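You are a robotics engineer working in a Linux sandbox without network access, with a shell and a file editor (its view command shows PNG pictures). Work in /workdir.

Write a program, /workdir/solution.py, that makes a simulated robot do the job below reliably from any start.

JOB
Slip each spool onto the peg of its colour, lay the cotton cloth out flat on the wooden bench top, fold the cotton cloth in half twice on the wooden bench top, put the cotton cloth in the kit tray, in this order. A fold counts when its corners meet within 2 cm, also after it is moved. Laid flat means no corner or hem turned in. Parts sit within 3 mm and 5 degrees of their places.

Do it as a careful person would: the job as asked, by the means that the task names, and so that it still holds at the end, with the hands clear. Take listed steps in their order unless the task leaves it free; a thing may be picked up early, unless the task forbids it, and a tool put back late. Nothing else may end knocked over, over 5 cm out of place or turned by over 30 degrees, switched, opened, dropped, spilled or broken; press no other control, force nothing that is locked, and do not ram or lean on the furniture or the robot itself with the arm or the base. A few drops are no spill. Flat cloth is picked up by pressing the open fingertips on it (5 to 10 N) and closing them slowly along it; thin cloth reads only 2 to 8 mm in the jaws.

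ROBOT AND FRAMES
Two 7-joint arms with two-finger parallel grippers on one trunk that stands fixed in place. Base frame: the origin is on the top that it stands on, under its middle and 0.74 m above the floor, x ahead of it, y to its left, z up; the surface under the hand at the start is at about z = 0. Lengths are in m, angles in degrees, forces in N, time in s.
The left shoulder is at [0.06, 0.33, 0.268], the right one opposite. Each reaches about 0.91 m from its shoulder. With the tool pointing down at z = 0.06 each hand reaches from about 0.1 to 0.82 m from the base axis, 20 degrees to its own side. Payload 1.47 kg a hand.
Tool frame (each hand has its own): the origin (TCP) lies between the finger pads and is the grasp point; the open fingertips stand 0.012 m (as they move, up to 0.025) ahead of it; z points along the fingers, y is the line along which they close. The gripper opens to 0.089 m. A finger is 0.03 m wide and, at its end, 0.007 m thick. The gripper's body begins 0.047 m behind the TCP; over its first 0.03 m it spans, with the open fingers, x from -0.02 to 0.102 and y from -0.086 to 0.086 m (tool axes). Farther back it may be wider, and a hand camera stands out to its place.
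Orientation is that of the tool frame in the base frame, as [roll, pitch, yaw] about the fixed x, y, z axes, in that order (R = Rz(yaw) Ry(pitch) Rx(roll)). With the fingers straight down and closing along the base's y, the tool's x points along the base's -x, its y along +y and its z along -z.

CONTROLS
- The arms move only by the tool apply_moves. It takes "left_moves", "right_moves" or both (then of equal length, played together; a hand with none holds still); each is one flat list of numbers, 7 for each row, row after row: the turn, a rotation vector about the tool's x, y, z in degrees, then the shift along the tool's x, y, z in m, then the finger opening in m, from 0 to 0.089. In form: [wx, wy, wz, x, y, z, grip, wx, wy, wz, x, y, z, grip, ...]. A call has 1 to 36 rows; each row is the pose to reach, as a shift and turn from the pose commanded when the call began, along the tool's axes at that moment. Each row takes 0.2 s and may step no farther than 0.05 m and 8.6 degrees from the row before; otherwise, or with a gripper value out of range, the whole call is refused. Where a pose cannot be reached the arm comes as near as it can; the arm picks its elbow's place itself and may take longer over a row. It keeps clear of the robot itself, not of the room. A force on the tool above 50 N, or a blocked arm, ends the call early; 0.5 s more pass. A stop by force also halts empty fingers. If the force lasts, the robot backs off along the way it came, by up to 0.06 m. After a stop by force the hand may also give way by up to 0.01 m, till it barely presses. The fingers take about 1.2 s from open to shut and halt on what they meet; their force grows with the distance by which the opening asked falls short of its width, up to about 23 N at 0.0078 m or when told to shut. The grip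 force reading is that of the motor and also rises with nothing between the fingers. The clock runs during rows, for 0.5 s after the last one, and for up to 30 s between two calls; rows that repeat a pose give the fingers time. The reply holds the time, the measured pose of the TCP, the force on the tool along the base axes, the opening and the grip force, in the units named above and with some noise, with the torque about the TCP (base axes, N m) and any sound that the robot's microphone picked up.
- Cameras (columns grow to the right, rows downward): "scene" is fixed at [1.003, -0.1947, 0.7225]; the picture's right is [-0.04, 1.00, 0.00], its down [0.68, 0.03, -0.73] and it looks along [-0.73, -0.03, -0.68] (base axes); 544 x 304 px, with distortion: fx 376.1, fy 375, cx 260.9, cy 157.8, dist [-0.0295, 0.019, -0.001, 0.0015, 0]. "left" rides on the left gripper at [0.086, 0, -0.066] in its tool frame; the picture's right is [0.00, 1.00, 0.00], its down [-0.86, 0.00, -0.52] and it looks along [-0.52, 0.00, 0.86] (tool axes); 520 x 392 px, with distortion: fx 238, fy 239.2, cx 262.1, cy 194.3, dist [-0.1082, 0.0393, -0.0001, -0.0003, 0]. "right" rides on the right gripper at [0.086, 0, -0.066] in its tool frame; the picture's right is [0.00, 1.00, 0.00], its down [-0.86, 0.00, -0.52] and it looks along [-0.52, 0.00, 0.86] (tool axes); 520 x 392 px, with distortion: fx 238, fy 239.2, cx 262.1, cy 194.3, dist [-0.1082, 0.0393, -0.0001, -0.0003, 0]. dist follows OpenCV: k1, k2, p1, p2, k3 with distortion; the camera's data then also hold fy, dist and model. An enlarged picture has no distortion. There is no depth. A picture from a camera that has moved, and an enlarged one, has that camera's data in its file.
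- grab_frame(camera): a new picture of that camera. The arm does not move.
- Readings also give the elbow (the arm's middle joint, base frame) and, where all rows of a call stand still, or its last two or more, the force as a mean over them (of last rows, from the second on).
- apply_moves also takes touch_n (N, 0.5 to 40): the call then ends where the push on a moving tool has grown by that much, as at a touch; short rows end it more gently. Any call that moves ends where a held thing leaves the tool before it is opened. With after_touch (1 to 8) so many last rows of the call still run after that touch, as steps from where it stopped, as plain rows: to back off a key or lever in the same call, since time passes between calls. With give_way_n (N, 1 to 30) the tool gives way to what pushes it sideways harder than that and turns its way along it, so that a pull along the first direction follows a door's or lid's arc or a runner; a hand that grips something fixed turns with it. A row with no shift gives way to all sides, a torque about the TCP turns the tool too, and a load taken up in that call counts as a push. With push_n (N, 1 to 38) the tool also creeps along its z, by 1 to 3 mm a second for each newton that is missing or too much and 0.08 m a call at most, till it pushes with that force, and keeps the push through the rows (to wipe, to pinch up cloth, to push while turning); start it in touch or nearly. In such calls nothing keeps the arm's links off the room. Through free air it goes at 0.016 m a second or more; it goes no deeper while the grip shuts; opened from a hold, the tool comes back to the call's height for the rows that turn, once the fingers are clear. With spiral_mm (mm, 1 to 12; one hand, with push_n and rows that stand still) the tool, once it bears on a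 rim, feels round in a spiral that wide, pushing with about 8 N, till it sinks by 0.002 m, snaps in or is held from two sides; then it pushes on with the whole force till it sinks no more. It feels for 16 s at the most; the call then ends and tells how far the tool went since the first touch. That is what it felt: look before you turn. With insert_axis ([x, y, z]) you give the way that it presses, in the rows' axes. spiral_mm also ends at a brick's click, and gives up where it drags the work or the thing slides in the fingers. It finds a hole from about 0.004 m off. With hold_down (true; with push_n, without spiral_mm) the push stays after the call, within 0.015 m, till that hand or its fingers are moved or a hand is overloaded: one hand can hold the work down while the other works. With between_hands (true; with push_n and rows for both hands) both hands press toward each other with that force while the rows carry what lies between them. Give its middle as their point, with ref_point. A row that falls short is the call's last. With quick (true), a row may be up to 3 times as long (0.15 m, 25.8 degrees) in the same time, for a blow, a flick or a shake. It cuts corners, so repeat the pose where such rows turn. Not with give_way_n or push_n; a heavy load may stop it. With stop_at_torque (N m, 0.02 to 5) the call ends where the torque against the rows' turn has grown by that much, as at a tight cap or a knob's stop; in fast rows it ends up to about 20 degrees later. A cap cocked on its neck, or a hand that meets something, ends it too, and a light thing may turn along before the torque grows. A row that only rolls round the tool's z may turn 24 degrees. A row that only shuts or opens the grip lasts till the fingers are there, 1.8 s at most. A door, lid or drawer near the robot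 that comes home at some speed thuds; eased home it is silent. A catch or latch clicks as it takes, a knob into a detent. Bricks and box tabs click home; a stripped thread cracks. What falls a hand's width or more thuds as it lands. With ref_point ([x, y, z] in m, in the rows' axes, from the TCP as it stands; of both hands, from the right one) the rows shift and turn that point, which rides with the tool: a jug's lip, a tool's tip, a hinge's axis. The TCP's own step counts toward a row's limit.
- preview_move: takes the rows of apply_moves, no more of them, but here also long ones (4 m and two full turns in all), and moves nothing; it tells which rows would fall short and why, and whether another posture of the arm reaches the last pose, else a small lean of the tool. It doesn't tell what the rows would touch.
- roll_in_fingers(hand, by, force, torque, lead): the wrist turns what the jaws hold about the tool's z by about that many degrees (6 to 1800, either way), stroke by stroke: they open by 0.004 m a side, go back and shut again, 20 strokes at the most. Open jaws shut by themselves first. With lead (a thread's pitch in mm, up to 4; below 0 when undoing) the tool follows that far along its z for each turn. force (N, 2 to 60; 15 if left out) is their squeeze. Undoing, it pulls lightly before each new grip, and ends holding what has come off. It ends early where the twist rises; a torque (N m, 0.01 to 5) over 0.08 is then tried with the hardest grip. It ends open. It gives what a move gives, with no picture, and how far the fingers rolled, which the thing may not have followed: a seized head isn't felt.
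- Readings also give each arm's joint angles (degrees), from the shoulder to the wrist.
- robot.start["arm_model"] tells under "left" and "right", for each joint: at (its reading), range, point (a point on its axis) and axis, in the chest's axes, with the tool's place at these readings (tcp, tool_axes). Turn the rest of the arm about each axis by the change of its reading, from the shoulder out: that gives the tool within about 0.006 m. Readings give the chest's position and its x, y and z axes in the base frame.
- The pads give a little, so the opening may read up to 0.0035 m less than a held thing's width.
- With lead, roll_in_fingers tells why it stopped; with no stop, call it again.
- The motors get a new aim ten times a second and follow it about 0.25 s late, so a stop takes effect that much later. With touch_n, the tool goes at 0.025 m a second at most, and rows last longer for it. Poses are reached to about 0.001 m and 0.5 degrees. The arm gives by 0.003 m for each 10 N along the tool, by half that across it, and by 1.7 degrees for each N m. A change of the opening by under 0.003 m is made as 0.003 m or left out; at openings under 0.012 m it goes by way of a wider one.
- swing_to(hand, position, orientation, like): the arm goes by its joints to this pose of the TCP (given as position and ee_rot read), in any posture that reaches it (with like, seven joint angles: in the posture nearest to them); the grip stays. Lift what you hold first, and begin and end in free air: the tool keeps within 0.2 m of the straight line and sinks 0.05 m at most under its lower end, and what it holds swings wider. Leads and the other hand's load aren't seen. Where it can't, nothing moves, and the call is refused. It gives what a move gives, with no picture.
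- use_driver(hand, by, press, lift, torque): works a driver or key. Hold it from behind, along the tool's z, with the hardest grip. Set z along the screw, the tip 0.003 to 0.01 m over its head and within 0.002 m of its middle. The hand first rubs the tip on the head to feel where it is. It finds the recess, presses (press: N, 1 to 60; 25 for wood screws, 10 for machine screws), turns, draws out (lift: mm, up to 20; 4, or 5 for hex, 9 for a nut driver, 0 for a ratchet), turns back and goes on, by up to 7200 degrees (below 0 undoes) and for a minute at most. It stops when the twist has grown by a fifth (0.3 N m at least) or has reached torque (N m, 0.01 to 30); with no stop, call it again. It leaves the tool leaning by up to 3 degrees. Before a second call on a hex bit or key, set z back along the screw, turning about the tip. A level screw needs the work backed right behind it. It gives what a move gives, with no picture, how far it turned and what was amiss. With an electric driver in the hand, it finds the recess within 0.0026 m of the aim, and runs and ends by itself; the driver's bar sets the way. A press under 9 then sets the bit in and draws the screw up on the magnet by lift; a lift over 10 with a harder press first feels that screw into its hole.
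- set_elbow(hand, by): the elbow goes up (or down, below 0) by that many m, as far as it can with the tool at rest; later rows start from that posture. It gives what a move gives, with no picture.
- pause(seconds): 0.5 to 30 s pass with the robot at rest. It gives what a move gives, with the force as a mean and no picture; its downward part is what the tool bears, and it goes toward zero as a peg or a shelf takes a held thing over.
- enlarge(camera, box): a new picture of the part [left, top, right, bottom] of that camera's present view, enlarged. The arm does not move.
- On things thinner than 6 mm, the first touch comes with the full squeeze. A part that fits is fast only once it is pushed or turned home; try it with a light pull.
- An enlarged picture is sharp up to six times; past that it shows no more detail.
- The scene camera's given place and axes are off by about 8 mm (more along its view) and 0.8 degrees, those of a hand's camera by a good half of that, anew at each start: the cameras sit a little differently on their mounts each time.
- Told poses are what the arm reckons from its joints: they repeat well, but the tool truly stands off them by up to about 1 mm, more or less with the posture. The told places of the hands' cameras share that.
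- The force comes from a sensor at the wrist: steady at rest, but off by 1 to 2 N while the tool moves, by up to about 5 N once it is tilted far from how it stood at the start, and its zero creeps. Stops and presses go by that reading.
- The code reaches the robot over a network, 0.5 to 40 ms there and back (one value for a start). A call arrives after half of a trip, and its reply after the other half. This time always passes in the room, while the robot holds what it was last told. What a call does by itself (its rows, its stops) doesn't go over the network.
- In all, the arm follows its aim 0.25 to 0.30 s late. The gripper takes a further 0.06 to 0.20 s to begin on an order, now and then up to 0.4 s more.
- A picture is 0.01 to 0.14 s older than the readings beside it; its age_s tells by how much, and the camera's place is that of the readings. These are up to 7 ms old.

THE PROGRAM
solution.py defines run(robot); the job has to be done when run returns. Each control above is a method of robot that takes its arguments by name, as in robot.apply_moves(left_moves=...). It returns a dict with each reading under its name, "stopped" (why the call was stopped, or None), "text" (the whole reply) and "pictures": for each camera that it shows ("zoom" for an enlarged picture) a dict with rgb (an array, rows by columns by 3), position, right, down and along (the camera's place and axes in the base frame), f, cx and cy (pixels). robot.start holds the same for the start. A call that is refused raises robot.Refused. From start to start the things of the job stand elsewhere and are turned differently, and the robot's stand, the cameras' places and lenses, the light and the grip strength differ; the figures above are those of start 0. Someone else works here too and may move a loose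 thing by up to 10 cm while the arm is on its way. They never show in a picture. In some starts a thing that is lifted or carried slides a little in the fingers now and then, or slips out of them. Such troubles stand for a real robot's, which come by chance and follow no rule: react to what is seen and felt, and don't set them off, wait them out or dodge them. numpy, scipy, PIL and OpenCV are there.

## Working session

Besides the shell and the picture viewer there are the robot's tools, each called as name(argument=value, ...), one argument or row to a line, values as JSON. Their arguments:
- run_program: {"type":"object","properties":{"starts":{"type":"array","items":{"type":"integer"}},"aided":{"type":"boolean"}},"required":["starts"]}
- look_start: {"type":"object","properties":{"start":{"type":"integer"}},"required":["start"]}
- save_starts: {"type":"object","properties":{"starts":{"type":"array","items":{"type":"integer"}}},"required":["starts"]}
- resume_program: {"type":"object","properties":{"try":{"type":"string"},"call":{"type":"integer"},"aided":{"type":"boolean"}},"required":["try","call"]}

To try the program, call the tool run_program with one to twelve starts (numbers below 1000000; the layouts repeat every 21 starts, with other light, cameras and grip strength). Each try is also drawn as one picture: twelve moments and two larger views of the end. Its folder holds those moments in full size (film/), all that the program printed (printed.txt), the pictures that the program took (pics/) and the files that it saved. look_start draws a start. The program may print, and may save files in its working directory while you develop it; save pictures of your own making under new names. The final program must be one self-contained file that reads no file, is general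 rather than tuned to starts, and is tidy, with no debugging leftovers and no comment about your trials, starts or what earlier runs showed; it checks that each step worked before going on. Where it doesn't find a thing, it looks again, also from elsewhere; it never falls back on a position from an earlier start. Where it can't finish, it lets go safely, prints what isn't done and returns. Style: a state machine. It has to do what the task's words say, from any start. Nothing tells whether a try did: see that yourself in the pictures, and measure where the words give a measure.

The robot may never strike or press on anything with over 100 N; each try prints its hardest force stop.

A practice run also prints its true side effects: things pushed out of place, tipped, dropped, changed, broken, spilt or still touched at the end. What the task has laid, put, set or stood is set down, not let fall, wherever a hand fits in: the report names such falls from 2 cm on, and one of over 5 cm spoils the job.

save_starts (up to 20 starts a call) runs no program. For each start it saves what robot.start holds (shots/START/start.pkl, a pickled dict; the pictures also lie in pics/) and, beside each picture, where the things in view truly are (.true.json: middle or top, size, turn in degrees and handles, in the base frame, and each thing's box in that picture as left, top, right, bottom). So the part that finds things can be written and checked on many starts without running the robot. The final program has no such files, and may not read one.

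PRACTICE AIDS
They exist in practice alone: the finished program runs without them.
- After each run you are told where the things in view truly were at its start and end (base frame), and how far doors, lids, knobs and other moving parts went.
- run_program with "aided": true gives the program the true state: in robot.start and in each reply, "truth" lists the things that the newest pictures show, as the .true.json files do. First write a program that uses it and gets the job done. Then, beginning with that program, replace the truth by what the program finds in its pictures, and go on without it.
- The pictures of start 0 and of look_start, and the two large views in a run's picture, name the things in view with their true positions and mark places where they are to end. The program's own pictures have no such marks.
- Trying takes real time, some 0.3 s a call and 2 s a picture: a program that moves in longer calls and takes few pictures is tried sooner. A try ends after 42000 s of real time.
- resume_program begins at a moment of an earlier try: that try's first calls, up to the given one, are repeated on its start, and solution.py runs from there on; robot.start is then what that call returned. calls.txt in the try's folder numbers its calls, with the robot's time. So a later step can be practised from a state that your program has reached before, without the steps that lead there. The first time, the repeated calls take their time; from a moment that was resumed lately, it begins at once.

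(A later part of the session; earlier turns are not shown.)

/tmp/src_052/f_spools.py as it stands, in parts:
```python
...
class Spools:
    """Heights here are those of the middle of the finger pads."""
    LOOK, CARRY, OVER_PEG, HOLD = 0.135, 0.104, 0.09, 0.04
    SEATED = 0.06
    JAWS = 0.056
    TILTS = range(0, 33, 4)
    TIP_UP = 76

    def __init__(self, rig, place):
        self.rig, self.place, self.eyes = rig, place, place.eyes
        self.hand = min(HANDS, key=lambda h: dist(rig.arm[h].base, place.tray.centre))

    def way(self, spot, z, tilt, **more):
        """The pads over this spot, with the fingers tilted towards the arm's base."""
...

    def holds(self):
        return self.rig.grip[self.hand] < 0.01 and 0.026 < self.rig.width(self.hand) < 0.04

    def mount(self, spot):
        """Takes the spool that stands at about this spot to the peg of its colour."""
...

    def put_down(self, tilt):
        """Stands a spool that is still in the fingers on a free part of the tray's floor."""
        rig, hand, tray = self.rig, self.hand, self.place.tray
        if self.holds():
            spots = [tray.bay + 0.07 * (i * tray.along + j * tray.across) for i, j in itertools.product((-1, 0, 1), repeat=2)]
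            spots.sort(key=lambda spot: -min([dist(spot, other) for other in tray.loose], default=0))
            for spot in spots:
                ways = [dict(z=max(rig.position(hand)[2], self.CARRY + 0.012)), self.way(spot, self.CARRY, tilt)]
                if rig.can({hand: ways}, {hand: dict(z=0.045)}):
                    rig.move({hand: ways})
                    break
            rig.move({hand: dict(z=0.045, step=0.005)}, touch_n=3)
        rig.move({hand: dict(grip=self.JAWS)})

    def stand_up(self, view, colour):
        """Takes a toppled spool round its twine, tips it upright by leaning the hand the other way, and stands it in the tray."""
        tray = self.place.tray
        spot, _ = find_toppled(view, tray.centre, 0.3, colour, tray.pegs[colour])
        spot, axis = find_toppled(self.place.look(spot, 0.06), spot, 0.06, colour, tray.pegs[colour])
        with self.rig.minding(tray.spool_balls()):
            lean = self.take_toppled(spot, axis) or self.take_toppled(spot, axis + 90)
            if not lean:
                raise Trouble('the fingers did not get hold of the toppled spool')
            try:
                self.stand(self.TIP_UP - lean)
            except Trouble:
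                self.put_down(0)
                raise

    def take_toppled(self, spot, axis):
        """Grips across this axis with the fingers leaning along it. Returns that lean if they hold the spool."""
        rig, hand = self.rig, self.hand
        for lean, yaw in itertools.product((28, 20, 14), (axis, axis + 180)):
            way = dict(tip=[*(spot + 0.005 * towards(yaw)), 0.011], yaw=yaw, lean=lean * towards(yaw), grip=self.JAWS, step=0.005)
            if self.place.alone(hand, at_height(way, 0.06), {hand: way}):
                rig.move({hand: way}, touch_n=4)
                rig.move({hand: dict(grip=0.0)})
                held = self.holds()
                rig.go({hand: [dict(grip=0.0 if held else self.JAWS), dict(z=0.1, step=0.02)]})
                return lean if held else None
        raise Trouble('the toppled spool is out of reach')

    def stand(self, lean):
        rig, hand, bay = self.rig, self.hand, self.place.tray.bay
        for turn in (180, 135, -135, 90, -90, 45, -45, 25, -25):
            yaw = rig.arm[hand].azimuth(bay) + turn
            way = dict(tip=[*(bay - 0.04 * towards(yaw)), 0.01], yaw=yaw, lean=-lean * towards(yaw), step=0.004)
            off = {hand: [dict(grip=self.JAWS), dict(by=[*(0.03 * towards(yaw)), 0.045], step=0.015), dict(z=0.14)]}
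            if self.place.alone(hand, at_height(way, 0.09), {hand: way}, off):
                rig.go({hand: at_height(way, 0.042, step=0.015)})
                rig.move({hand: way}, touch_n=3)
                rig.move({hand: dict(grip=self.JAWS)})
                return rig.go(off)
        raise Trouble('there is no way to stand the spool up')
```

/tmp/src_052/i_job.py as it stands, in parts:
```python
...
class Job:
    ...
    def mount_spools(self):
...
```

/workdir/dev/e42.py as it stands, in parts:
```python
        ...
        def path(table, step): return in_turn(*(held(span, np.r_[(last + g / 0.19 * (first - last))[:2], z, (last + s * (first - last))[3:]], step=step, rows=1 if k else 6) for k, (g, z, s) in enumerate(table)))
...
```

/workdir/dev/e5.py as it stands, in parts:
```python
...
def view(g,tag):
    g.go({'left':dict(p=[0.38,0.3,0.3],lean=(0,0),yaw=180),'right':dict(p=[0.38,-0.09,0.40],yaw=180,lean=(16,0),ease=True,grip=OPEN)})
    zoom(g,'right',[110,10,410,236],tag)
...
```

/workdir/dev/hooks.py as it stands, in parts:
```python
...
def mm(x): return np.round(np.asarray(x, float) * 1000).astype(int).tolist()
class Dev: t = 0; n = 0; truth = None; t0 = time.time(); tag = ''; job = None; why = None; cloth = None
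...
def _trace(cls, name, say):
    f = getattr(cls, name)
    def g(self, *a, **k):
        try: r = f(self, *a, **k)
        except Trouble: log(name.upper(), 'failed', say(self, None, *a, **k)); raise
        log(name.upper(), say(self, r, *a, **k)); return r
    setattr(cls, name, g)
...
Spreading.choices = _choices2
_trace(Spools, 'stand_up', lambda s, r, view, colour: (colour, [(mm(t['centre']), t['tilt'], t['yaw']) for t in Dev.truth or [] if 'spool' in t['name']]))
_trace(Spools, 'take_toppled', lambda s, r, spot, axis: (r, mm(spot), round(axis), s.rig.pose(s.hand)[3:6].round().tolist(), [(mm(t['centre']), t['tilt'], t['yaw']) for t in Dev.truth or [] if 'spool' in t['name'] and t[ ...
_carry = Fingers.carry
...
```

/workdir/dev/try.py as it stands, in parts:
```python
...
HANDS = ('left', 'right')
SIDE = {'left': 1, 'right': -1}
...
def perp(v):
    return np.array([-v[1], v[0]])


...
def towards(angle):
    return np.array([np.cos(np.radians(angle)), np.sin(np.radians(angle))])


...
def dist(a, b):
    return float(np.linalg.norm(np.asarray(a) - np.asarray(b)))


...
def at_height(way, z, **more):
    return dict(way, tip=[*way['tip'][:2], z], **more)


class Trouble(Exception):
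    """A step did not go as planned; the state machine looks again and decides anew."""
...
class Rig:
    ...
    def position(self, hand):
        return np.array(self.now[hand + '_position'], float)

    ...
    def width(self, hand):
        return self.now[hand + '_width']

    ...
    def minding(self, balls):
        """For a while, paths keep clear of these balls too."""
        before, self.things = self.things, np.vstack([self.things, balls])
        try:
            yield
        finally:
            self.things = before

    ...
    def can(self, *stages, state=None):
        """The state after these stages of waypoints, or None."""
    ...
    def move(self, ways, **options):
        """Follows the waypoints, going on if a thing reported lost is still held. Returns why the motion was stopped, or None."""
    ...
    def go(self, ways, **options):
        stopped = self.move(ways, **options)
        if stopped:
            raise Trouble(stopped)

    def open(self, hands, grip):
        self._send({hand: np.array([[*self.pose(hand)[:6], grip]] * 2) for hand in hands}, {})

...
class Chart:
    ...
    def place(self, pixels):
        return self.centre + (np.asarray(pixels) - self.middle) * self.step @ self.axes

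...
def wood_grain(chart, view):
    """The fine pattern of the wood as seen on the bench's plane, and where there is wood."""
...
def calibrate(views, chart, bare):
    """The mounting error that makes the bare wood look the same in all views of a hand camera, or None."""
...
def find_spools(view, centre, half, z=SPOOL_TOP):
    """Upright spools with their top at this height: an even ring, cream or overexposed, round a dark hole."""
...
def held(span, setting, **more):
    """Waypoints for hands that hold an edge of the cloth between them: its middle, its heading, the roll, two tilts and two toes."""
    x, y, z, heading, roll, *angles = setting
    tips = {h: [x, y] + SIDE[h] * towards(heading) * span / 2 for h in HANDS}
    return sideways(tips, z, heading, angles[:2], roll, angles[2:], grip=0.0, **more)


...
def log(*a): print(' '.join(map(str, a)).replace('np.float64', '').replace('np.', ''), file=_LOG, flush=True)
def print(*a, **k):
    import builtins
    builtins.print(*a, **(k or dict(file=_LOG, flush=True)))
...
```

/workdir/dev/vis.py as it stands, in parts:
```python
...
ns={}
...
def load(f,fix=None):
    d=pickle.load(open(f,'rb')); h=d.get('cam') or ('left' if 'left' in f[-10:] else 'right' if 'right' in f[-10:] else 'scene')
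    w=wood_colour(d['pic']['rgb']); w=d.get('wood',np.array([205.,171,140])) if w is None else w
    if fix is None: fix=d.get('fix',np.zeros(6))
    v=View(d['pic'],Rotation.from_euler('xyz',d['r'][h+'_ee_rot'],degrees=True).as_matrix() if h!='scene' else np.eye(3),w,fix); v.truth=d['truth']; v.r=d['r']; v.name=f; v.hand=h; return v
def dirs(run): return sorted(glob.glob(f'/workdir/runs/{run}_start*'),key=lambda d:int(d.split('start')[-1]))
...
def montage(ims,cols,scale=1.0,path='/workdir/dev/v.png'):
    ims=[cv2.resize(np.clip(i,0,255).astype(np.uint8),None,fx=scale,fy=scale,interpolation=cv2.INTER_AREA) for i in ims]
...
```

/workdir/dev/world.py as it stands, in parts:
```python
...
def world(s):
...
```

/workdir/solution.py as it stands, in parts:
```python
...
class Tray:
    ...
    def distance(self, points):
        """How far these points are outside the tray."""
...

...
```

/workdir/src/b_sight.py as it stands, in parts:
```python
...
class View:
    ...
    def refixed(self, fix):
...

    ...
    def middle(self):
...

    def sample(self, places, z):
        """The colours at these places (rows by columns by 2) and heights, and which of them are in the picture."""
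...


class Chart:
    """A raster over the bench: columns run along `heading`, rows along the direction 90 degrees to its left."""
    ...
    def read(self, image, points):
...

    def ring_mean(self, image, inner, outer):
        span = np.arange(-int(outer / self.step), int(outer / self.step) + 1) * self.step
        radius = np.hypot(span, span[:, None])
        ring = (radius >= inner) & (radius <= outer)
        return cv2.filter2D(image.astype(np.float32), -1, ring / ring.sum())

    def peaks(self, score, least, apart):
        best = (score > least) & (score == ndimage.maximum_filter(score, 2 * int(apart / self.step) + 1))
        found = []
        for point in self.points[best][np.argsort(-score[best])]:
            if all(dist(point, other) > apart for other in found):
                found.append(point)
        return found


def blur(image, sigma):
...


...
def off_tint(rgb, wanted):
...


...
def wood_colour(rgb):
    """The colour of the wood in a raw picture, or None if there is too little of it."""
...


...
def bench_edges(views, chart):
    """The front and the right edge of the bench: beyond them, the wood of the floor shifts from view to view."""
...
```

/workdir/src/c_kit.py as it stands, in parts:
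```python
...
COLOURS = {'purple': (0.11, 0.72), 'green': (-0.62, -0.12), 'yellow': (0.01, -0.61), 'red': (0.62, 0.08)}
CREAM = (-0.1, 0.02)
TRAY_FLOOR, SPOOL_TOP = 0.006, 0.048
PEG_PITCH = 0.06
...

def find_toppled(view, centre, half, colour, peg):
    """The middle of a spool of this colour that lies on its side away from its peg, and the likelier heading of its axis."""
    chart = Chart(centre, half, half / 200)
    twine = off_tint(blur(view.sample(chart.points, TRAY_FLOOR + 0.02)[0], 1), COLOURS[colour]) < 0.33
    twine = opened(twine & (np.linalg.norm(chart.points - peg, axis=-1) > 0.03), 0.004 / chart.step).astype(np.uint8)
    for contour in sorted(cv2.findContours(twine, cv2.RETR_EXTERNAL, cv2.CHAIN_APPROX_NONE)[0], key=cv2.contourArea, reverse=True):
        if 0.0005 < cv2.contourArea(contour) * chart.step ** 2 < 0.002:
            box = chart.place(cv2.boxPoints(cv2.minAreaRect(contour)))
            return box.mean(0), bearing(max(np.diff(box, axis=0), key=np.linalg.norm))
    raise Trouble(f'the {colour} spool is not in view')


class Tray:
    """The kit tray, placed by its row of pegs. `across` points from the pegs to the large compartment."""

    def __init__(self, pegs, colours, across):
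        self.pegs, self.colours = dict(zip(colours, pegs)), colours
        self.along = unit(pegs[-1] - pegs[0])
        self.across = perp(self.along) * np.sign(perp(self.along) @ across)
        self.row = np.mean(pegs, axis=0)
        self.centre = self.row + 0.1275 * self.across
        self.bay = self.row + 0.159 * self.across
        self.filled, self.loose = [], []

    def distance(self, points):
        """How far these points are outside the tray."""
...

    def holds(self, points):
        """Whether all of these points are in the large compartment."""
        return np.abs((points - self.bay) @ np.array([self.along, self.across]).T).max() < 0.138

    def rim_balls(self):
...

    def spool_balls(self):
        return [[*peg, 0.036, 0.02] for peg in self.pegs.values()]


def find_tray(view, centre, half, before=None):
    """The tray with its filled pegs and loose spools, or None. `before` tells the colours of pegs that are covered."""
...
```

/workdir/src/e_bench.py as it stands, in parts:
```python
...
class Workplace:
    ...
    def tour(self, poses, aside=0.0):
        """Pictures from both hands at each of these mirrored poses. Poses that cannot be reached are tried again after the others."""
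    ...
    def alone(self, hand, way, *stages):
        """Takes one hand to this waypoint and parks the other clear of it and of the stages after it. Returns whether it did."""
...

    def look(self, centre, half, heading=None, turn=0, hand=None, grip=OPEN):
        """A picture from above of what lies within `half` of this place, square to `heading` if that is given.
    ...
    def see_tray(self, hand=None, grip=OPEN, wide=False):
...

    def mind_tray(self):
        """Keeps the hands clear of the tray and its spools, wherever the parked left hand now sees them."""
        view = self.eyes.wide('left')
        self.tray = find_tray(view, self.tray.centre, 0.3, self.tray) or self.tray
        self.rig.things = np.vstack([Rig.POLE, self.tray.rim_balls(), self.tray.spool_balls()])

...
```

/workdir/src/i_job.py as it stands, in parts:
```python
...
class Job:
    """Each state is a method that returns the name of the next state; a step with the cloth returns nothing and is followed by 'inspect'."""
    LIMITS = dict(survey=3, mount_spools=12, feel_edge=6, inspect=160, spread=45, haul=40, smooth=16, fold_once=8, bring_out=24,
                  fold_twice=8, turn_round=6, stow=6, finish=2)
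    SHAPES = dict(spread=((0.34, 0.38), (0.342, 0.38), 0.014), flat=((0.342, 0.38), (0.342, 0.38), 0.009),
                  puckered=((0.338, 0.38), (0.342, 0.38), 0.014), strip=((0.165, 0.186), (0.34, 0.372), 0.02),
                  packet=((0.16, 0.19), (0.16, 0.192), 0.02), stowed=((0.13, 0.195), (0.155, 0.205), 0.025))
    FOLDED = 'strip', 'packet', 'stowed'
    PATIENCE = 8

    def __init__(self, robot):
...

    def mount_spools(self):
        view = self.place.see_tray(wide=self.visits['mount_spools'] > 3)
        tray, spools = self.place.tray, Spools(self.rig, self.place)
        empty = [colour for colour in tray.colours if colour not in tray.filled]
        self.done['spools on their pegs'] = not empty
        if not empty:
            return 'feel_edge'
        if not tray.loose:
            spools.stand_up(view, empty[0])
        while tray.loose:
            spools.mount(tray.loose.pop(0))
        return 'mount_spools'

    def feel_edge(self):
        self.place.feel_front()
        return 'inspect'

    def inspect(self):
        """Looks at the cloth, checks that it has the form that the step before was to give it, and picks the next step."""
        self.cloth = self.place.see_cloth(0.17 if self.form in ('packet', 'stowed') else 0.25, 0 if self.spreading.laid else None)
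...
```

```bash
cd /workdir; cp -r src /tmp/src_053; python3 - <<'E'
import re
p='/workdir/src/b_sight.py'; s=open(p).read()
old=s[s.index("    def ring_mean(self"):s.index("    def peaks(self")]
new='''    def _mean(self, image, reach, inside):
        span = np.arange(-int(reach / self.step), int(reach / self.step) + 1) * self.step
        kernel = inside(np.dstack(np.meshgrid(span, span)))
        return cv2.filter2D(image.astype(np.float32), -1, kernel / kernel.sum())

    def ring_mean(self, image, inner, outer):
        return self._mean(image, outer, lambda off: np.abs(2 * np.linalg.norm(off, axis=-1) - inner - outer) <= outer - inner)

    def band_mean(self, image, heading, inner, outer, half):
        """The mean over two bands across this heading, one ahead and one behind."""
        along = self.axes @ towards(heading)
        return self._mean(image, np.hypot(outer, half),
                          lambda off: (np.abs(2 * np.abs(off @ along) - inner - outer) <= outer - inner) & (np.abs(off @ perp(along)) <= half))

'''
s=s.replace(old,new); open(p,'w').write(s)
p='/workdir/src/c_kit.py'; s=open(p).read()
old=s[s.index("def find_toppled"):s.index("class Tray:")]
new='''def find_toppled(view, centre, half, tray):
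    """The middle of a spool that lies on its side and the likelier heading of its axis, or None.

    It is a square of twine between two cream flanges. The disc of the same colour and upright spools count neither for nor against it.
    """
    chart = Chart(centre, half, float(np.clip(half / 100, 0.0006, 0.002)))
    rgb = blur(view.sample(chart.points, LYING)[0], 1)
    cream = off_tint(rgb, CREAM) < np.minimum(off_tint(rgb, (0, 0)), 0.15)
    best, most = None, 0.4
    for colour in set(tray.colours) - set(tray.filled):
        disc_seen = tray.pegs[colour] + (view.position[:2] - tray.pegs[colour]) * (LYING - TRAY_FLOOR) / view.position[2]
        apart = np.min([np.linalg.norm(chart.points - other, axis=-1) for other in [disc_seen, *tray.loose]], axis=0)
        twine = np.where(off_tint(rgb, COLOURS[colour]) < 0.33, apart > 0.023, -1.0)
        for axis in range(0, 180, 6):
            score = chart.band_mean(twine, axis, 0, 0.0165, 0.0155) + 0.2 * chart.band_mean(cream, axis, 0.0175, 0.021, 0.012)
            if score.max() > most:
                best, most = (chart.points.reshape(-1, 2)[score.argmax()], axis), score.max()
    return best


'''
s=s.replace(old,new).replace("TRAY_FLOOR, SPOOL_TOP = 0.006, 0.048","TRAY_FLOOR, LYING, SPOOL_TOP = 0.006, 0.026, 0.048")
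open(p,'w').write(s)
E
cat > /tmp/top_t.py <<'E'
import sys; sys.path.insert(0,'/workdir/dev')
from vis import *
import re
def tray_of(d):
    L=open(d+'/log.txt').read().split('\n')
    fs=sorted(glob.glob(d+'/k*_mount_spools_left.pkl')); v=load(fs[0]); return find_tray(v,v.middle(),0.3)
for d,ks in (('037_start64',(65,67)),('037_start73',(64,66)),('044_start143',(31,32,59,65,67)),('053_start143',(31,64,71,73,87,110))):
    d='/workdir/runs/'+d; t0=tray_of(d); t=t0
    for k in ks:
        f=f'{d}/k{k:03d}_mount_spools_left.pkl'
        if not os.path.exists(f): continue
        v=load(f); t=find_tray(v,t0.centre,0.3,t0) or t
        tr=[(x['centre'],x['yaw']) for x in v.truth if 'spool' in x['name'] and 20<x['tilt']<160]
        c0=time.time(); r=find_toppled(v,t.centre,0.3,t); r2=r and find_toppled(v,r[0],0.06,t)
        print(d[-12:],k,t.filled,len(t.loose),r,r2,tr,round(time.time()-c0,1))
E
python3 /tmp/top_t.py
```

```text
/037_start64 65 ['green', 'yellow', 'red'] 0 (array([0.396, 0.33 ]), 114) (array([0.394, 0.329]), 114) [([0.395, 0.331, 0.023], 25.0)] 0.4
/037_start64 67 ['green', 'yellow', 'red'] 0 (array([0.394, 0.332]), 114) (array([0.394, 0.331]), 114) [([0.395, 0.331, 0.023], 25.0)] 0.4
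/037_start73 64 ['purple', 'green', 'red'] 0 (array([0.428, 0.285]), 66) (array([0.429, 0.285]), 66) [([0.428, 0.286, 0.023], 158.0)] 0.4
/037_start73 66 ['purple', 'green', 'red'] 0 (array([0.426, 0.285]), 72) (array([0.428, 0.284]), 66) [([0.428, 0.286, 0.023], 158.0)] 0.4
044_start143 32 [] 4 None None [([0.406, 0.269, 0.023], 93.0)] 1.2
044_start143 59 [] 4 None None [([0.406, 0.256, 0.023], 89.0)] 1.2
044_start143 65 ['purple', 'yellow', 'red'] 0 (array([0.403, 0.255]), 0) (array([0.403, 0.254]), 0) [([0.406, 0.256, 0.023], 89.0)] 0.4
044_start143 67 ['purple', 'yellow', 'red'] 0 (array([0.403, 0.255]), 0) (array([0.403, 0.255]), 0) [([0.406, 0.256, 0.023], 89.0)] 0.4
053_start143 31 [] 4 None None [] 1.1
053_start143 64 ['yellow', 'red'] 1 (array([0.481, 0.231]), 6) (array([0.481, 0.232]), 12) [([0.481, 0.234, 0.023], 99.0)] 0.8
053_start143 71 ['yellow', 'red'] 1 (array([0.473, 0.231]), 6) (array([0.473, 0.231]), 12) [([0.481, 0.234, 0.023], 99.0)] 0.7
053_start143 73 ['yellow', 'red'] 0 (array([0.199, 0.309]), 168) (array([0.199, 0.31 ]), 168) [([0.481, 0.234, 0.023], 99.0)] 0.7
053_start143 87 ['yellow', 'red'] 1 (array([0.481, 0.23 ]), 6) (array([0.481, 0.232]), 12) [([0.481, 0.234, 0.023], 99.0)] 0.8
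053_start143 110 ['yellow', 'red'] 2 (array([0.481, 0.23 ]), 6) (array([0.481, 0.232]), 12) [([0.481, 0.234, 0.023], 99.0)] 0.7
```

```bash
cd /workdir; cat > /tmp/top_u.py <<'E'
import sys; sys.path.insert(0,'/workdir/dev')
from vis import *
src=open('/workdir/src/c_kit.py').read(); src=src[src.index('def find_toppled'):src.index('class Tray')].replace('best, most = None, 0.4','best, most = None, -1').replace('return best','return best, most')
exec(src,ns); ft=ns['find_toppled']
d='/workdir/runs/053_start143'; v=load(d+'/k017_mount_spools_left.pkl'); t0=find_tray(v,v.middle(),0.3)
for k in (64,87,110,133,156):
    v=load(f'{d}/k{k:03d}_mount_spools_left.pkl'); t=find_tray(v,t0.centre,0.35,t0); print(k,t.loose,ft(v,t.centre,0.3,t))
out=[]
for run in ('049','050','051','052','053'):
  for d in dirs(run):
    fs=sorted(glob.glob(d+'/k*_mount_spools_*.pkl'))
    if not fs: continue
    v=load(fs[0]); t=find_tray(v,v.middle(),0.3)
    if t is None: print(d,'no tray'); continue
    r=ft(v,t.centre,0.3,t); out.append((round(float(r[1]),2),d[-12:],len(t.loose),r[0][0]-t.centre))
for o in sorted(out,key=lambda o:-o[0])[:8]: print(o)
print(len(out),[o[2] for o in out])
E
python3 /tmp/top_u.py
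```

```text
64 [array([0.4 , 0.27])] ((array([0.481, 0.231]), 6), np.float32(0.8892157))
87 [array([0.393, 0.208])] ((array([0.481, 0.23 ]), 6), np.float32(0.8663399))
110 [array([0.395, 0.209])] ((array([0.481, 0.23 ]), 6), np.float32(0.85620916))
133 [array([0.393, 0.207])] ((array([0.481, 0.23 ]), 6), np.float32(0.8663399))
156 [array([0.393, 0.207])] ((array([0.481, 0.23 ]), 6), np.float32(0.8640523))
(0.09, '049_start164', 4, array([ 0.128, -0.024]))
(0.09, '049_start168', 4, array([-0.056, -0.112]))
(0.09, '052_start177', 4, array([ 0.042, -0.118]))
(0.08, '049_start155', 4, array([0.074, 0.102]))
(0.08, '049_start156', 4, array([ 0.04, -0.12]))
(0.08, '049_start158', 4, array([0.07 , 0.104]))
(0.08, '049_start160', 4, array([ 0.068, -0.106]))
(0.08, '049_start165', 4, array([ 0.124, -0.028]))
35 [4, 4, 4, 4, 4, 4, 4, 4, 4, 4, 4, 4, 4, 4, 4, 4, 4, 4, 4, 4, 4, 4, 4, 4, 4, 4, 4, 4, 4, 4, 4, 4, 4, 4, 4]
```

```bash
cd /workdir; cat > /tmp/top_v.py <<'E'
import sys; sys.path.insert(0,'/workdir/dev')
from vis import *
d='/workdir/runs/053_start143'; v=load(d+'/k017_mount_spools_left.pkl'); t0=find_tray(v,v.middle(),0.3)
for k in (64,87,110,133,156,179,202):
    v=load(f'{d}/k{k:03d}_mount_spools_left.pkl')
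    for h in (0.25,0.3,0.35): print(k,h,np.array(find_spools(v,t0.centre,h)).round(3).tolist())
E
python3 /tmp/top_v.py; cat src/g_cloth.py | head -150
```

```text
64 0.25 [[0.475, 0.373], [0.477, 0.314], [0.4, 0.27]]
64 0.3 [[0.475, 0.373], [0.477, 0.314], [0.4, 0.27]]
64 0.35 [[0.475, 0.373], [0.477, 0.314], [0.4, 0.27]]
87 0.25 [[0.393, 0.208], [0.475, 0.373], [0.477, 0.314]]
87 0.3 [[0.393, 0.208], [0.475, 0.373], [0.477, 0.314]]
87 0.35 [[0.393, 0.208], [0.475, 0.373], [0.477, 0.314]]
110 0.25 [[0.395, 0.209], [0.475, 0.373], [0.477, 0.313]]
110 0.3 [[0.395, 0.209], [0.475, 0.373], [0.477, 0.313], [0.049, 0.089]]
110 0.35 [[0.395, 0.209], [0.475, 0.373], [0.477, 0.313]]
133 0.25 [[0.393, 0.207], [0.475, 0.373], [0.477, 0.313]]
133 0.3 [[0.393, 0.207], [0.475, 0.373], [0.477, 0.313], [0.05, 0.093]]
133 0.35 [[0.393, 0.207], [0.475, 0.373], [0.477, 0.313]]
156 0.25 [[0.393, 0.207], [0.475, 0.373], [0.477, 0.314]]
156 0.3 [[0.393, 0.207], [0.475, 0.373], [0.477, 0.314]]
156 0.35 [[0.393, 0.207], [0.475, 0.373], [0.477, 0.314]]
179 0.25 [[0.393, 0.208], [0.475, 0.373], [0.477, 0.314]]
179 0.3 [[0.393, 0.208], [0.475, 0.373], [0.477, 0.314]]
179 0.35 [[0.393, 0.208], [0.475, 0.373], [0.477, 0.314]]
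202 0.25 [[0.394, 0.207], [0.475, 0.373], [0.477, 0.314]]
202 0.3 [[0.394, 0.207], [0.475, 0.373], [0.477, 0.314]]
202 0.35 [[0.394, 0.207], [0.475, 0.373], [0.477, 0.314]]


# ---------------------------------------------------------------- laying the cloth flat

Grip = collections.namedtuple('Grip', 'cost way state')
Spot = collections.namedtuple('Spot', 'place outward deeper jaws')
Spot.__doc__ = """Where to pinch, the heading from there out over the hem, the shift for a second try, and the opening of the fingers."""


def middle_of(pair):
    return (pair['left'] + pair['right']) / 2


def abreast(middle, heading, span, z, yaws, **more):
    """Waypoints for both hands, `span` apart along `heading` (from right to left); yaws count from that heading."""
    return {h: dict(p=[*(middle + SIDE[h] * towards(heading) * span / 2), z], yaw=heading + yaws[h], **more) for h in HANDS}


def in_turn(*steps):
    return {hand: [step[hand] for step in steps] for hand in steps[0]}


def both(*ways):
    return {hand: list(ways) for hand in HANDS}


class Fingers:
    """Pinching cloth up from the bench, sliding it along under pressed fingertips, and letting go of it."""
    JAWS = 0.05
    ONE_LAYER = 0.0014
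    GLIDE = 0.028

    def __init__(self, rig, place):
        self.rig, self.place = rig, place

    def grips(self, hand, spot, closing, jaws=JAWS, skews=(0,)):
        """The ways to stand the open fingers on this spot, closing along this heading, each with its cost and the arm's state."""
        found, azimuth = [], self.rig.arm[hand].azimuth(spot)
        for side, skew, lean in itertools.product((90, -90), skews, (0, 12, -12, 24, -24)):
            yaw = closing + side + skew
            way = dict(tip=[*(spot + 0.008 * np.sign(lean) * towards(yaw)), 0.008], yaw=yaw, lean=lean * towards(yaw), grip=jaws)
            pose = self.rig.pose_at(hand, way)
            q = self.rig.posture(hand, pose)
            if q is not None:
                found.append(Grip(abs(lean) / 12 + abs(skew) / 12 + abs(wrap(yaw - azimuth - 180)) / 200, way, (pose, q)))
        return found

    def stances(self, grips):
        """The safe ways to use one of these grips for each hand at once, the cheapest for each set of yaws."""
        rig, found = self.rig, set()
        for picks in sorted(itertools.product(*grips.values()), key=lambda picks: sum(grip.cost for grip in picks)):
            ways = {hand: grip.way for hand, grip in zip(grips, picks)}
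            yaws = tuple(way['yaw'] for way in ways.values())
            if yaws not in found and rig.gap_in({hand: grip.state for hand, grip in zip(grips, picks)}) > -0.003:
                state = rig.stance(self.hover(ways))
                if state and rig.can(self.descent(ways), state=state):
                    found.add(yaws)
                    yield ways

    @staticmethod
    def hover(ways):
        return {hand: at_height(way, 0.075, ease=True) for hand, way in ways.items()}

    @staticmethod
    def descent(ways):
        return {hand: [at_height(way, way['tip'][2] + 0.014), way] for hand, way in ways.items()}

    def pinch(self, ways, deeper):
        """From above these waypoints, pinches the cloth up. A hand that stays empty tries again, shifted by `deeper`."""
        rig = self.rig
        for _ in range(3):
            rig.go(self.descent(ways))
            rig.move({h: [dict(rows=5), dict(grip=0.0)] for h in ways}, push_n=7)
            if any(rig.width(h) > 0.018 for h in ways):
                rig.move({h: [dict(rows=2, grip=rig.width(h) * (rig.width(h) > 0.018)), dict(grip=0.0)] for h in ways}, push_n=7)
            rig.move({h: dict(by=[0, 0, 0.014], grip=0.0, rows=2) for h in ways})
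            ways = {h: dict(way, tip=np.add(way['tip'], [*deeper[h], 0]), grip=way['grip'] + 0.006)
                    for h, way in ways.items() if rig.width(h) < self.ONE_LAYER}
            if not ways:
                return
            rig.move({h: [dict(grip=way['grip']), at_height(way, 0.03)] for h, way in ways.items()})
        raise Trouble('the fingers did not get hold of the cloth')

    def carry(self, ways):
        self.rig.go(ways)
        if any(map(self.rig.empty, ways)):
            raise Trouble('the cloth slipped out of the fingers')

    def slide(self, ways, paths, glides=None):
        """Presses the fingertips on the cloth at these waypoints and takes it along the paths. Returns whether they could.

        Glides are made first, just above the cloth.
        """
        rig, hover = self.rig, self.hover(ways)
        descent = {hand: own + (glides[hand] if glides else []) for hand, own in self.descent(ways).items()}
        paths = {hand: [dict(rows=2), *path, dict(rows=2)] for hand, path in paths.items()}
        off = {hand: [dict(by=[0, 0, 0.02]), dict(z=0.11, ease=True)] for hand in ways}
        stages = descent, paths, off
        if not (rig.reach(hover, *stages) if len(ways) == 2 else self.place.alone(*hover.popitem(), *stages)):
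            return False
        rig.go(descent)
        rig.go(paths, push_n=self.press(ways, 5))
        rig.go(off)
        return True

    def press(self, hands, force):
        """Lets the fingertips sink till they bear on the cloth with this force. Returns what the wrists then read, whose zero creeps."""
        rig = self.rig
        zeros = {hand: np.clip(rig.borne(hand), -2, 2) for hand in hands}
        reading = force + float(np.mean(list(zeros.values())))
        for _ in range(5):
            rig.go({hand: dict(rows=4) for hand in hands}, push_n=reading)
            if all(rig.borne(hand) > zero + 0.6 * (reading - zero) for hand, zero in zeros.items()):
                return reading
        raise Trouble('the fingertips do not bear on the cloth')

    def stroke(self, corners, centre, pull=0.0):
        """Strokes a corner for each of these hands outwards, presses it down and pulls it this far. Returns whether they could."""
        out = {h: unit(corner - centre) for h, corner in corners.items()}
        grips = {h: self.grips(h, corners[h] + (pull - 0.01) * out[h], bearing(out[h]) + 90, 0.0, (0, 60, -60)) for h in out}
        glides, paths = ({h: [dict(by=[*(length * out[h]), 0], step=step)] for h in out} for length, step in ((self.GLIDE, 0.01), (pull, 0.003)))
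        alone = ({h: grip.way} for h in out for grip in sorted(grips[h], key=lambda grip: grip.cost))
        return any(self.slide({h: dict(way, by=[*(-(self.GLIDE + pull) * out[h]), 0]) for h, way in ways.items()}, paths, glides)
                   for ways in (self.stances(grips) if len(out) == 2 else alone))

    def let_go(self, home):
        """Lowers whatever cloth is still held onto the bench, opens the fingers and lifts the hands off."""
        rig = self.rig
        shut = [hand for hand in HANDS if rig.grip[hand] < 0.004]

        def attempt(*choices, **options):
            for ways in choices:
                with contextlib.suppress(Trouble):
                    return rig.move({hand: ways for hand in shut}, **options)

        if shut:
            middle = np.mean([rig.position(hand) for hand in shut], axis=0)
            if middle[2] > 0.12:
                attempt(*([dict(by=[*(share * (home - middle[:2])), 0], ease=True), dict(z=0.08, ease=True)] for share in (1, 0.5, 0)))
            attempt(dict(z=0.036, step=0.005, ease=True), touch_n=5)
            rig.open(shut, 0.02)
            for hand in shut:
                with contextlib.suppress(Trouble):
                    rig.move({hand: dict(by=-0.04 * rig.axes(hand)[:, 2])})
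        rig.rise(HANDS, 0.12)


class Spreading:
    """Hangs the cloth from the corners of a hem and draws it onto the bench till that hem is past the front edge.
```

```bash
cd /workdir; python3 - <<'E'
p='/workdir/src/c_kit.py'; s=open(p).read()
old=s[s.index("def find_toppled"):s.index("class Tray:")]
new='''def find_toppled(view, centre, half, tray):
    """Spools that lie on their sides, as (middle, likelier heading of the axis).

    Each is a square of twine between two cream flanges. The disc of its colour and upright spools count neither for nor against it.
    """
    chart = Chart(centre, half, float(np.clip(half / 100, 0.0006, 0.002)))
    rgb = blur(view.sample(chart.points, LYING)[0], 1)
    cream = off_tint(rgb, CREAM) < np.minimum(off_tint(rgb, (0, 0)), 0.15)
    axes, found = range(0, 180, 6), []
    flanges = np.array([chart.band_mean(cream, axis, 0.0175, 0.021, 0.012) for axis in axes])
    for colour in tray.empty():
        disc_seen = tray.pegs[colour] + (view.position[:2] - tray.pegs[colour]) * (LYING - TRAY_FLOOR) / view.position[2]
        apart = np.min([np.linalg.norm(chart.points - other, axis=-1) for other in [disc_seen, *tray.loose]], axis=0)
        twine = np.where(off_tint(rgb, COLOURS[colour]) < 0.33, apart > 0.023, -1.0)
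        score = np.array([chart.band_mean(twine, axis, 0, 0.0165, 0.0155) for axis in axes]) + 0.2 * flanges
        turn, row, column = np.unravel_index(score.argmax(), score.shape)
        if score.max() > 0.4:
            found.append((chart.points[row, column], axes[turn]))
    return found


'''
s=s.replace(old,new)
s=s.replace('''        self.filled, self.loose = [], []

''','''        self.filled, self.loose, self.toppled = [], [], []

    def empty(self):
        return [colour for colour in self.colours if colour not in self.filled]

''')
s=s.replace('''    def holds(self, points):
        """Whether all of these points are in the large compartment."""
        return np.abs((points - self.bay) @ np.array([self.along, self.across]).T).max() < 0.138
''','''    def holds(self, points, half=0.138):
        """Whether all of these points are in the large compartment, or within `half` of its middle."""
        return np.abs((points - self.bay) @ np.array([self.along, self.across]).T).max() < half

    def cramps(self, spot):
        """Whether the fingers lack the room to lean round a spool that lies here."""
        return not self.holds(spot, 0.085) or any(dist(spot, other) < 0.05 for other in self.loose)
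''')
s=s.replace('''    def spool_balls(self):
        return [[*peg, 0.036, 0.02] for peg in self.pegs.values()]
''','''    def spool_balls(self, colours):
        """The pegs, with spools on those of these colours."""
        pegs = [[*peg, z, 0.004] for peg in self.pegs.values() for z in (0.02, 0.03, 0.04, 0.05)]
        return pegs + [[*self.pegs[colour], 0.036, 0.02] for colour in colours]
''')
open(p,'w').write(s)

p='/workdir/src/e_bench.py'; s=open(p).read()
s=s.replace("self.tray.spool_balls()]","self.tray.spool_balls(self.tray.colours)]")
s=s.replace('''    def mind_tray(self):''','''    def see_spools(self, wide):
        """Looks for the tray and for the spools that are off their pegs; if it finds none of those, from elsewhere too."""
        view = self.see_tray(wide=wide)
        tray = self.tray
        tray.toppled = find_toppled(view, tray.centre, 0.3, tray)
        tray.loose = sorted(tray.loose, key=lambda spot: dist(spot, tray.bay))[:len(tray.empty()) - len(tray.toppled)]
        if tray.empty() and not tray.loose and not tray.toppled:
            for view in sum(self.tour(self.SURVEY[:3]).values(), []):
                tray.toppled = tray.toppled or find_toppled(view, view.middle(), 0.35, tray)
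        return tray

    def mind_tray(self):''')
open(p,'w').write(s)

p='/workdir/src/f_spools.py'; s=open(p).read()
s=s.replace('''    def holds(self):
        return self.rig.grip[self.hand] < 0.01 and 0.026 < self.rig.width(self.hand) < 0.04
''','''    def holds(self, widest=ACROSS):
        return self.rig.grip[self.hand] < 0.01 and 0.026 < self.rig.width(self.hand) < widest
''')
s=s.replace('''    JAWS = 0.056
    TILTS''','''    JAWS, ACROSS, ENDWISE = 0.056, 0.038, 0.047
    TILTS''')
s=s.replace("LOOK, CARRY, OVER_PEG, HOLD = 0.135, 0.104, 0.09, 0.04","LOOK, CARRY, HOLD = 0.135, 0.104, 0.04")
old=s[s.index("    def put_down(self"):s.index("    def stand(self")]
new='''    def put_down(self, tilt):
        """Sets a spool that is still in the fingers on a free part of the tray's floor."""
        rig, hand, tray = self.rig, self.hand, self.place.tray
        if self.holds(self.ENDWISE):
            taken = tray.loose + [spot for spot, _ in tray.toppled]
            spots = [tray.bay + 0.065 * (i * tray.along + j * tray.across) for i, j in itertools.product((-1, 0, 1), repeat=2)]
            spots.sort(key=lambda spot: 0.2 * dist(spot, tray.bay) - min([dist(spot, other) for other in taken] + [0.09]))
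            for spot in spots:
                ways = [dict(z=max(rig.position(hand)[2], self.CARRY + 0.012)), self.way(spot, self.CARRY, tilt)]
                if rig.can({hand: ways}, {hand: dict(z=0.033)}):
                    rig.move({hand: ways})
                    break
            rig.move({hand: dict(z=0.033, step=0.005)}, touch_n=3)
        rig.move({hand: dict(grip=self.JAWS)})

    def locate(self, spot):
        """The middle and the axis of the toppled spool at about this spot, from a close look."""
        found = find_toppled(self.place.look(spot, 0.06), spot, 0.06, self.place.tray)
        if not found:
            raise Trouble('the toppled spool is not where it was')
        return min(found, key=lambda seen: dist(seen[0], spot))

    def lift_out(self, spot):
        """Takes a toppled spool out of a tight place, by its ends if the fingers fit there, and lays it in the open."""
        spot, axis = self.locate(spot)
        self.take_toppled(spot, (axis + 90, axis), (0, 12, -12, 24, -24), self.ENDWISE)
        self.put_down(0)
        self.rig.go({self.hand: dict(z=self.CARRY + 0.012)})

    def stand_up(self, spot):
        """Takes a toppled spool round its twine, tips it upright by leaning the hand the other way, and stands it in the tray."""
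        spot, axis = self.locate(spot)
        lean = self.take_toppled(spot, (axis, axis + 90), (28, 20, 14), self.ACROSS)
        try:
            with self.rig.minding(self.place.tray.spool_balls(self.place.tray.filled)):
                self.stand(self.TIP_UP - lean)
        except Trouble:
            self.put_down(0)
            raise

    def take_toppled(self, spot, headings, leans, widest):
        """Grips across one of these headings with the fingers leaning along it, till they hold the spool. Returns that lean."""
        rig, hand, tray = self.rig, self.hand, self.place.tray
        with rig.minding(tray.spool_balls(tray.filled) + [[*other, 0.036, 0.02] for other in tray.loose]):
            for heading in headings:
                for lean, yaw in itertools.product(leans, (heading, heading + 180)):
                    way = dict(tip=[*(spot + 0.005 * np.sign(lean) * towards(yaw)), 0.011], yaw=yaw, lean=lean * towards(yaw),
                               grip=self.JAWS, step=0.005)
                    if self.place.alone(hand, at_height(way, 0.07), {hand: [way, dict(grip=widest - 0.005)]}):
                        if self.close_on(way, widest):
                            return lean
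                        break
        raise Trouble('the fingers did not get hold of the toppled spool')

    def close_on(self, way, widest):
        """Goes down till the fingertips are at this waypoint or just clear of the rim, grips and lifts. Returns whether a spool is held."""
        rig, hand = self.rig, self.hand
        if rig.move({hand: way}, touch_n=4):
            rig.move({hand: dict(by=[0, 0, 0.003])})
        rig.move({hand: dict(grip=0.0)})
        rig.move({hand: [dict(grip=0.0 if self.holds(widest) else self.JAWS), dict(z=0.1, step=0.02)]})
        return self.holds(widest)

'''
s=s.replace(old,new); open(p,'w').write(s)

p='/workdir/src/i_job.py'; s=open(p).read()
old=s[s.index("    def mount_spools(self"):s.index("    def feel_edge")]
new='''    def mount_spools(self):
        """A spool that lies in the way is moved first; one that lies in the open is stood up last."""
        tray = self.place.see_spools(wide=self.visits['mount_spools'] > 3)
        self.done['spools on their pegs'] = not tray.empty()
        if not tray.empty():
            return 'feel_edge'
        spools, cramped = Spools(self.rig, self.place), [spot for spot, _ in tray.toppled if tray.cramps(spot)]
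        if cramped:
            spools.lift_out(cramped[0])
        elif tray.loose:
            while tray.loose:
                spools.mount(tray.loose.pop(0))
        elif tray.toppled:
            spools.stand_up(tray.toppled[0][0])
        else:
            raise Trouble('a spool is not in view')
        return 'mount_spools'

'''
s=s.replace(old,new).replace("mount_spools=12","mount_spools=16"); open(p,'w').write(s)

p='/workdir/dev/hooks.py'; s=open(p).read()
s=s.replace("_trace(Spools, 'stand_up', lambda s, r, view, colour: (colour, ","_trace(Spools, 'lift_out', lambda s, r, spot: (mm(spot), [(mm(t['centre']), t['tilt'], t['yaw']) for t in Dev.truth or [] if 'spool' in t['name']]))\n_trace(Spools, 'stand_up', lambda s, r, spot: (mm(spot), ")
s=s.replace("lambda s, r, spot, axis: (r, mm(spot), round(axis),","lambda s, r, spot, axis, *a: (r, mm(spot), axis,")
open(p,'w').write(s)
E
grep -n "OVER_PEG" src/*.py dev/*.py; cat > /tmp/edge_t.py <<'E'
import sys; sys.path.insert(0,'/workdir/dev')
from vis import *
from world import world
def votes(views, chart):
    alike, power = 0.0, 0.0
    for own in views:
      for (a, in_a), (b, in_b) in itertools.combinations([wood_grain(chart, view) for view in own], 2):
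        alike, power = alike + a * b, power + (a * a + b * b) / 2 * (in_a & in_b)
    return np.where(power > 0, blur(alike, 2) / (blur(power, 2) + 1e-9) - 0.4, -0.02)
def edges(vote,chart):
    front, right = vote.shape[1] - 1, 0
    for _ in range(2):
        front = np.cumsum(vote[right:].sum(0)).argmax()
        right = len(vote) - 1 - np.cumsum(vote[::-1, :front].sum(1)).argmax()
    return chart.place([front, right]) + [-0.011, 0.015]
ims=[]
for d in [x for r in sys.argv[1:] for x in (dirs(r) if len(r)==3 else ['/workdir/runs/'+r])]:
    n=int(d.split('start')[-1]); w=world(n%21); V={}
    for h in HANDS:
        fs=sorted(glob.glob(f'{d}/k*_survey_{h}.pkl'))[:4]; later=sorted(glob.glob(f'{d}/k*_{h}.pkl'))[-1]
        fix=pickle.load(open(later,'rb'))['fix']
        if not fix.any(): fix=calibrate([load(f,fix) for f in fs],Chart([0.42, 0.3 * SIDE[h]], [0.3, 0.55], 0.002),True)
        V[h]=[load(f,fix) for f in fs]
    c1=Chart([0.5,-0.5],[0.25,0.5],0.002); c2=Chart([0.5,-0.2],[0.25,0.8],0.002)
    v2=votes(V.values(),c2)
    print(d[-12:],((edges(votes([V['right']],c1),c1)-[w['front'],w['right']])*1000).round(),((edges(v2,c2)-[w['front'],w['right']])*1000).round(),w['right'])
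    ims.append(np.clip(v2*200+128,0,255)); 
montage(ims[:6],6,0.9)
E
python3 /tmp/edge_t.py 053_start175 052
```

```text
dev/try.py:1161:    LOOK, CARRY, OVER_PEG, HOLD = 0.135, 0.104, 0.09, 0.04
053_start175 [-2. 11.] [-2.  9.] -0.57
052_start172 [1. 3.] [1. 3.] -0.52
052_start174 [3. 1.] [1. 1.] -0.52
052_start175 [ 0. 11.] [0. 9.] -0.57
052_start177 [0. 1.] [0. 1.] -0.52
052_start178 [5. 7.] [-1.  7.] -0.57
052_start180 [  0. -17.] [  0. -17.] -0.49999999999999994
052_start181 [-2.  1.] [2. 1.] -0.52
052_start183 [2. 9.] [0. 7.] -0.57
052_start184 [0. 5.] [0. 9.] -0.52
052_start186 [-2.  5.] [-2.  3.] -0.52
052_start187 [2. 5.] [-2.  5.] -0.57
052_start189 [-1. -1.] [-1. -1.] -0.82
```

View /workdir/dev/v.png

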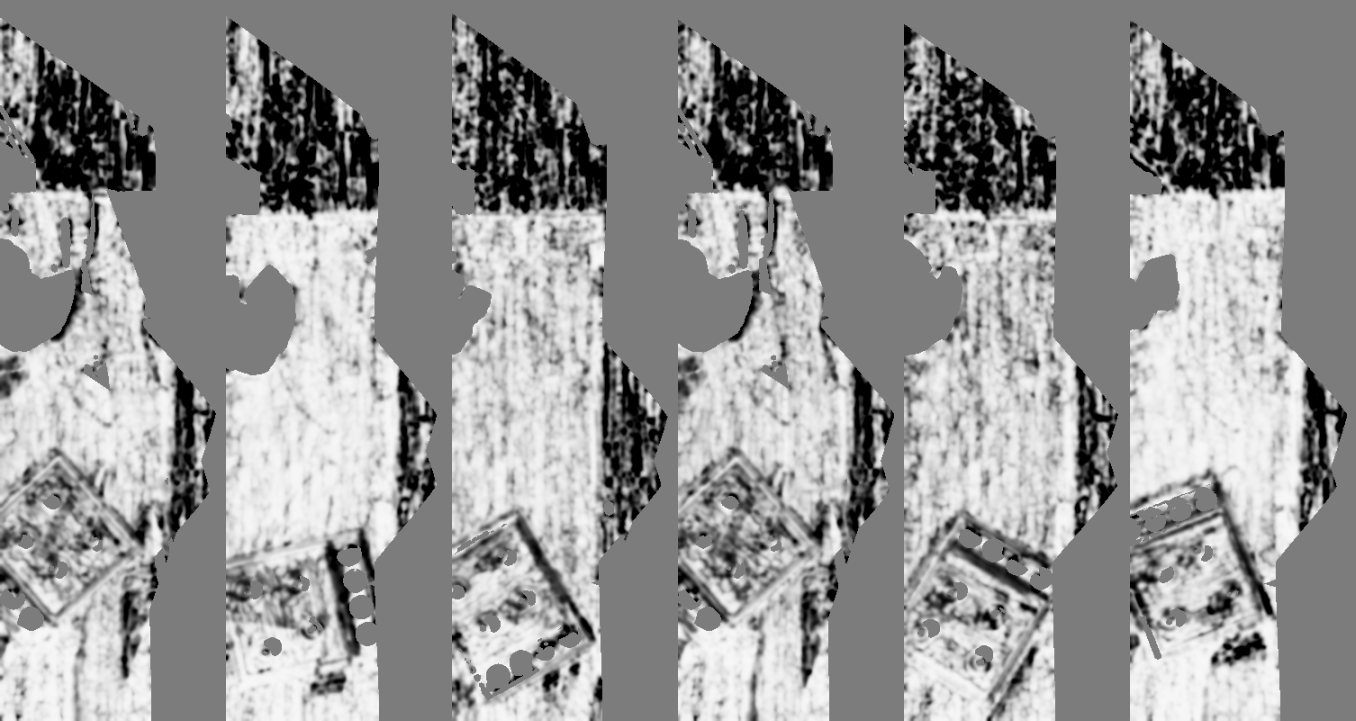

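```bash
cd /workdir; grep -h "SURVEY\|TROUBLE" runs/053_start175/log.txt | cut -c1-250 | head -5; cat > /tmp/e2.py <<'E'
import sys; sys.path.insert(0,'/workdir/dev')
from vis import *
d='/workdir/runs/053_start175'
fs=sorted(glob.glob(f'{d}/k*_survey_right.pkl')); print(len(fs))
vl=[load(f,np.zeros(6)) for f in sorted(glob.glob(f'{d}/k*_survey_left.pkl'))[:4]]
tray=[find_tray(v,v.middle(),0.35) for v in vl]; tray=[t for t in tray if t][0]
for f in fs: x=pickle.load(open(f,'rb')); print(x['wood'],wood_colour(x['pic']['rgb']),x['fix'])
vs=[load(f,np.zeros(6)) for f in fs[:4]]
chart = Chart([0.42, -0.3], [0.3, 0.55], 0.002)
for bare in (True,tray.distance(chart.points)>0.03):
    fix=calibrate(vs,chart,bare); print(fix[:3]*1000,np.degrees(fix[3:]),bench_edges([v.refixed(fix) for v in vs],Chart([0.5, -0.5], [0.25, 0.5], 0.002)))
montage([v.picture['rgb'] for v in vs],2,1)
E
python3 /tmp/e2.py; diff <(sed -n '/^def bench_edges/,/^class Eyes/p;/^def is_wood/,/^def wood_colour/p' runs/053_start175/solution.py) <(sed -n '/^def bench_edges/,/^class Eyes/p;/^def is_wood/,/^def wood_colour/p' src/b_sight.py)
```

```text
SURVEY front 347 right -563 tray [353, 213] cloth [288, -339] {'left': ([1, -5, 5], [0.4, 0.06, -0.42]), 'right': ([4, 1, -3], [-0.22, 0.14, -0.29])}
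TROUBLE the bench reaches further than expected ['feel_edge:1987', 'feel_front:1073'] lwall-87
TROUBLE the bench reaches further than expected ['feel_edge:1987', 'feel_front:1073'] lwall-87
TROUBLE the bench reaches further than expected ['feel_edge:1987', 'feel_front:1073'] lwall-87
TROUBLE the bench reaches further than expected ['feel_edge:1987', 'feel_front:1073'] lwall-87
4
[205. 171. 140.] None [0. 0. 0. 0. 0. 0.]
[205. 171. 140.] None [0. 0. 0. 0. 0. 0.]
[205. 171. 140.] None [0. 0. 0. 0. 0. 0.]
[205. 171. 140.] None [0. 0. 0. 0. 0. 0.]
[ 3.791  0.483 -3.004] [-0.245  0.131 -0.224] [ 0.619 -0.559]
[ 3.718  0.808 -3.172] [-0.217  0.138 -0.275] [ 0.347 -0.563]
```

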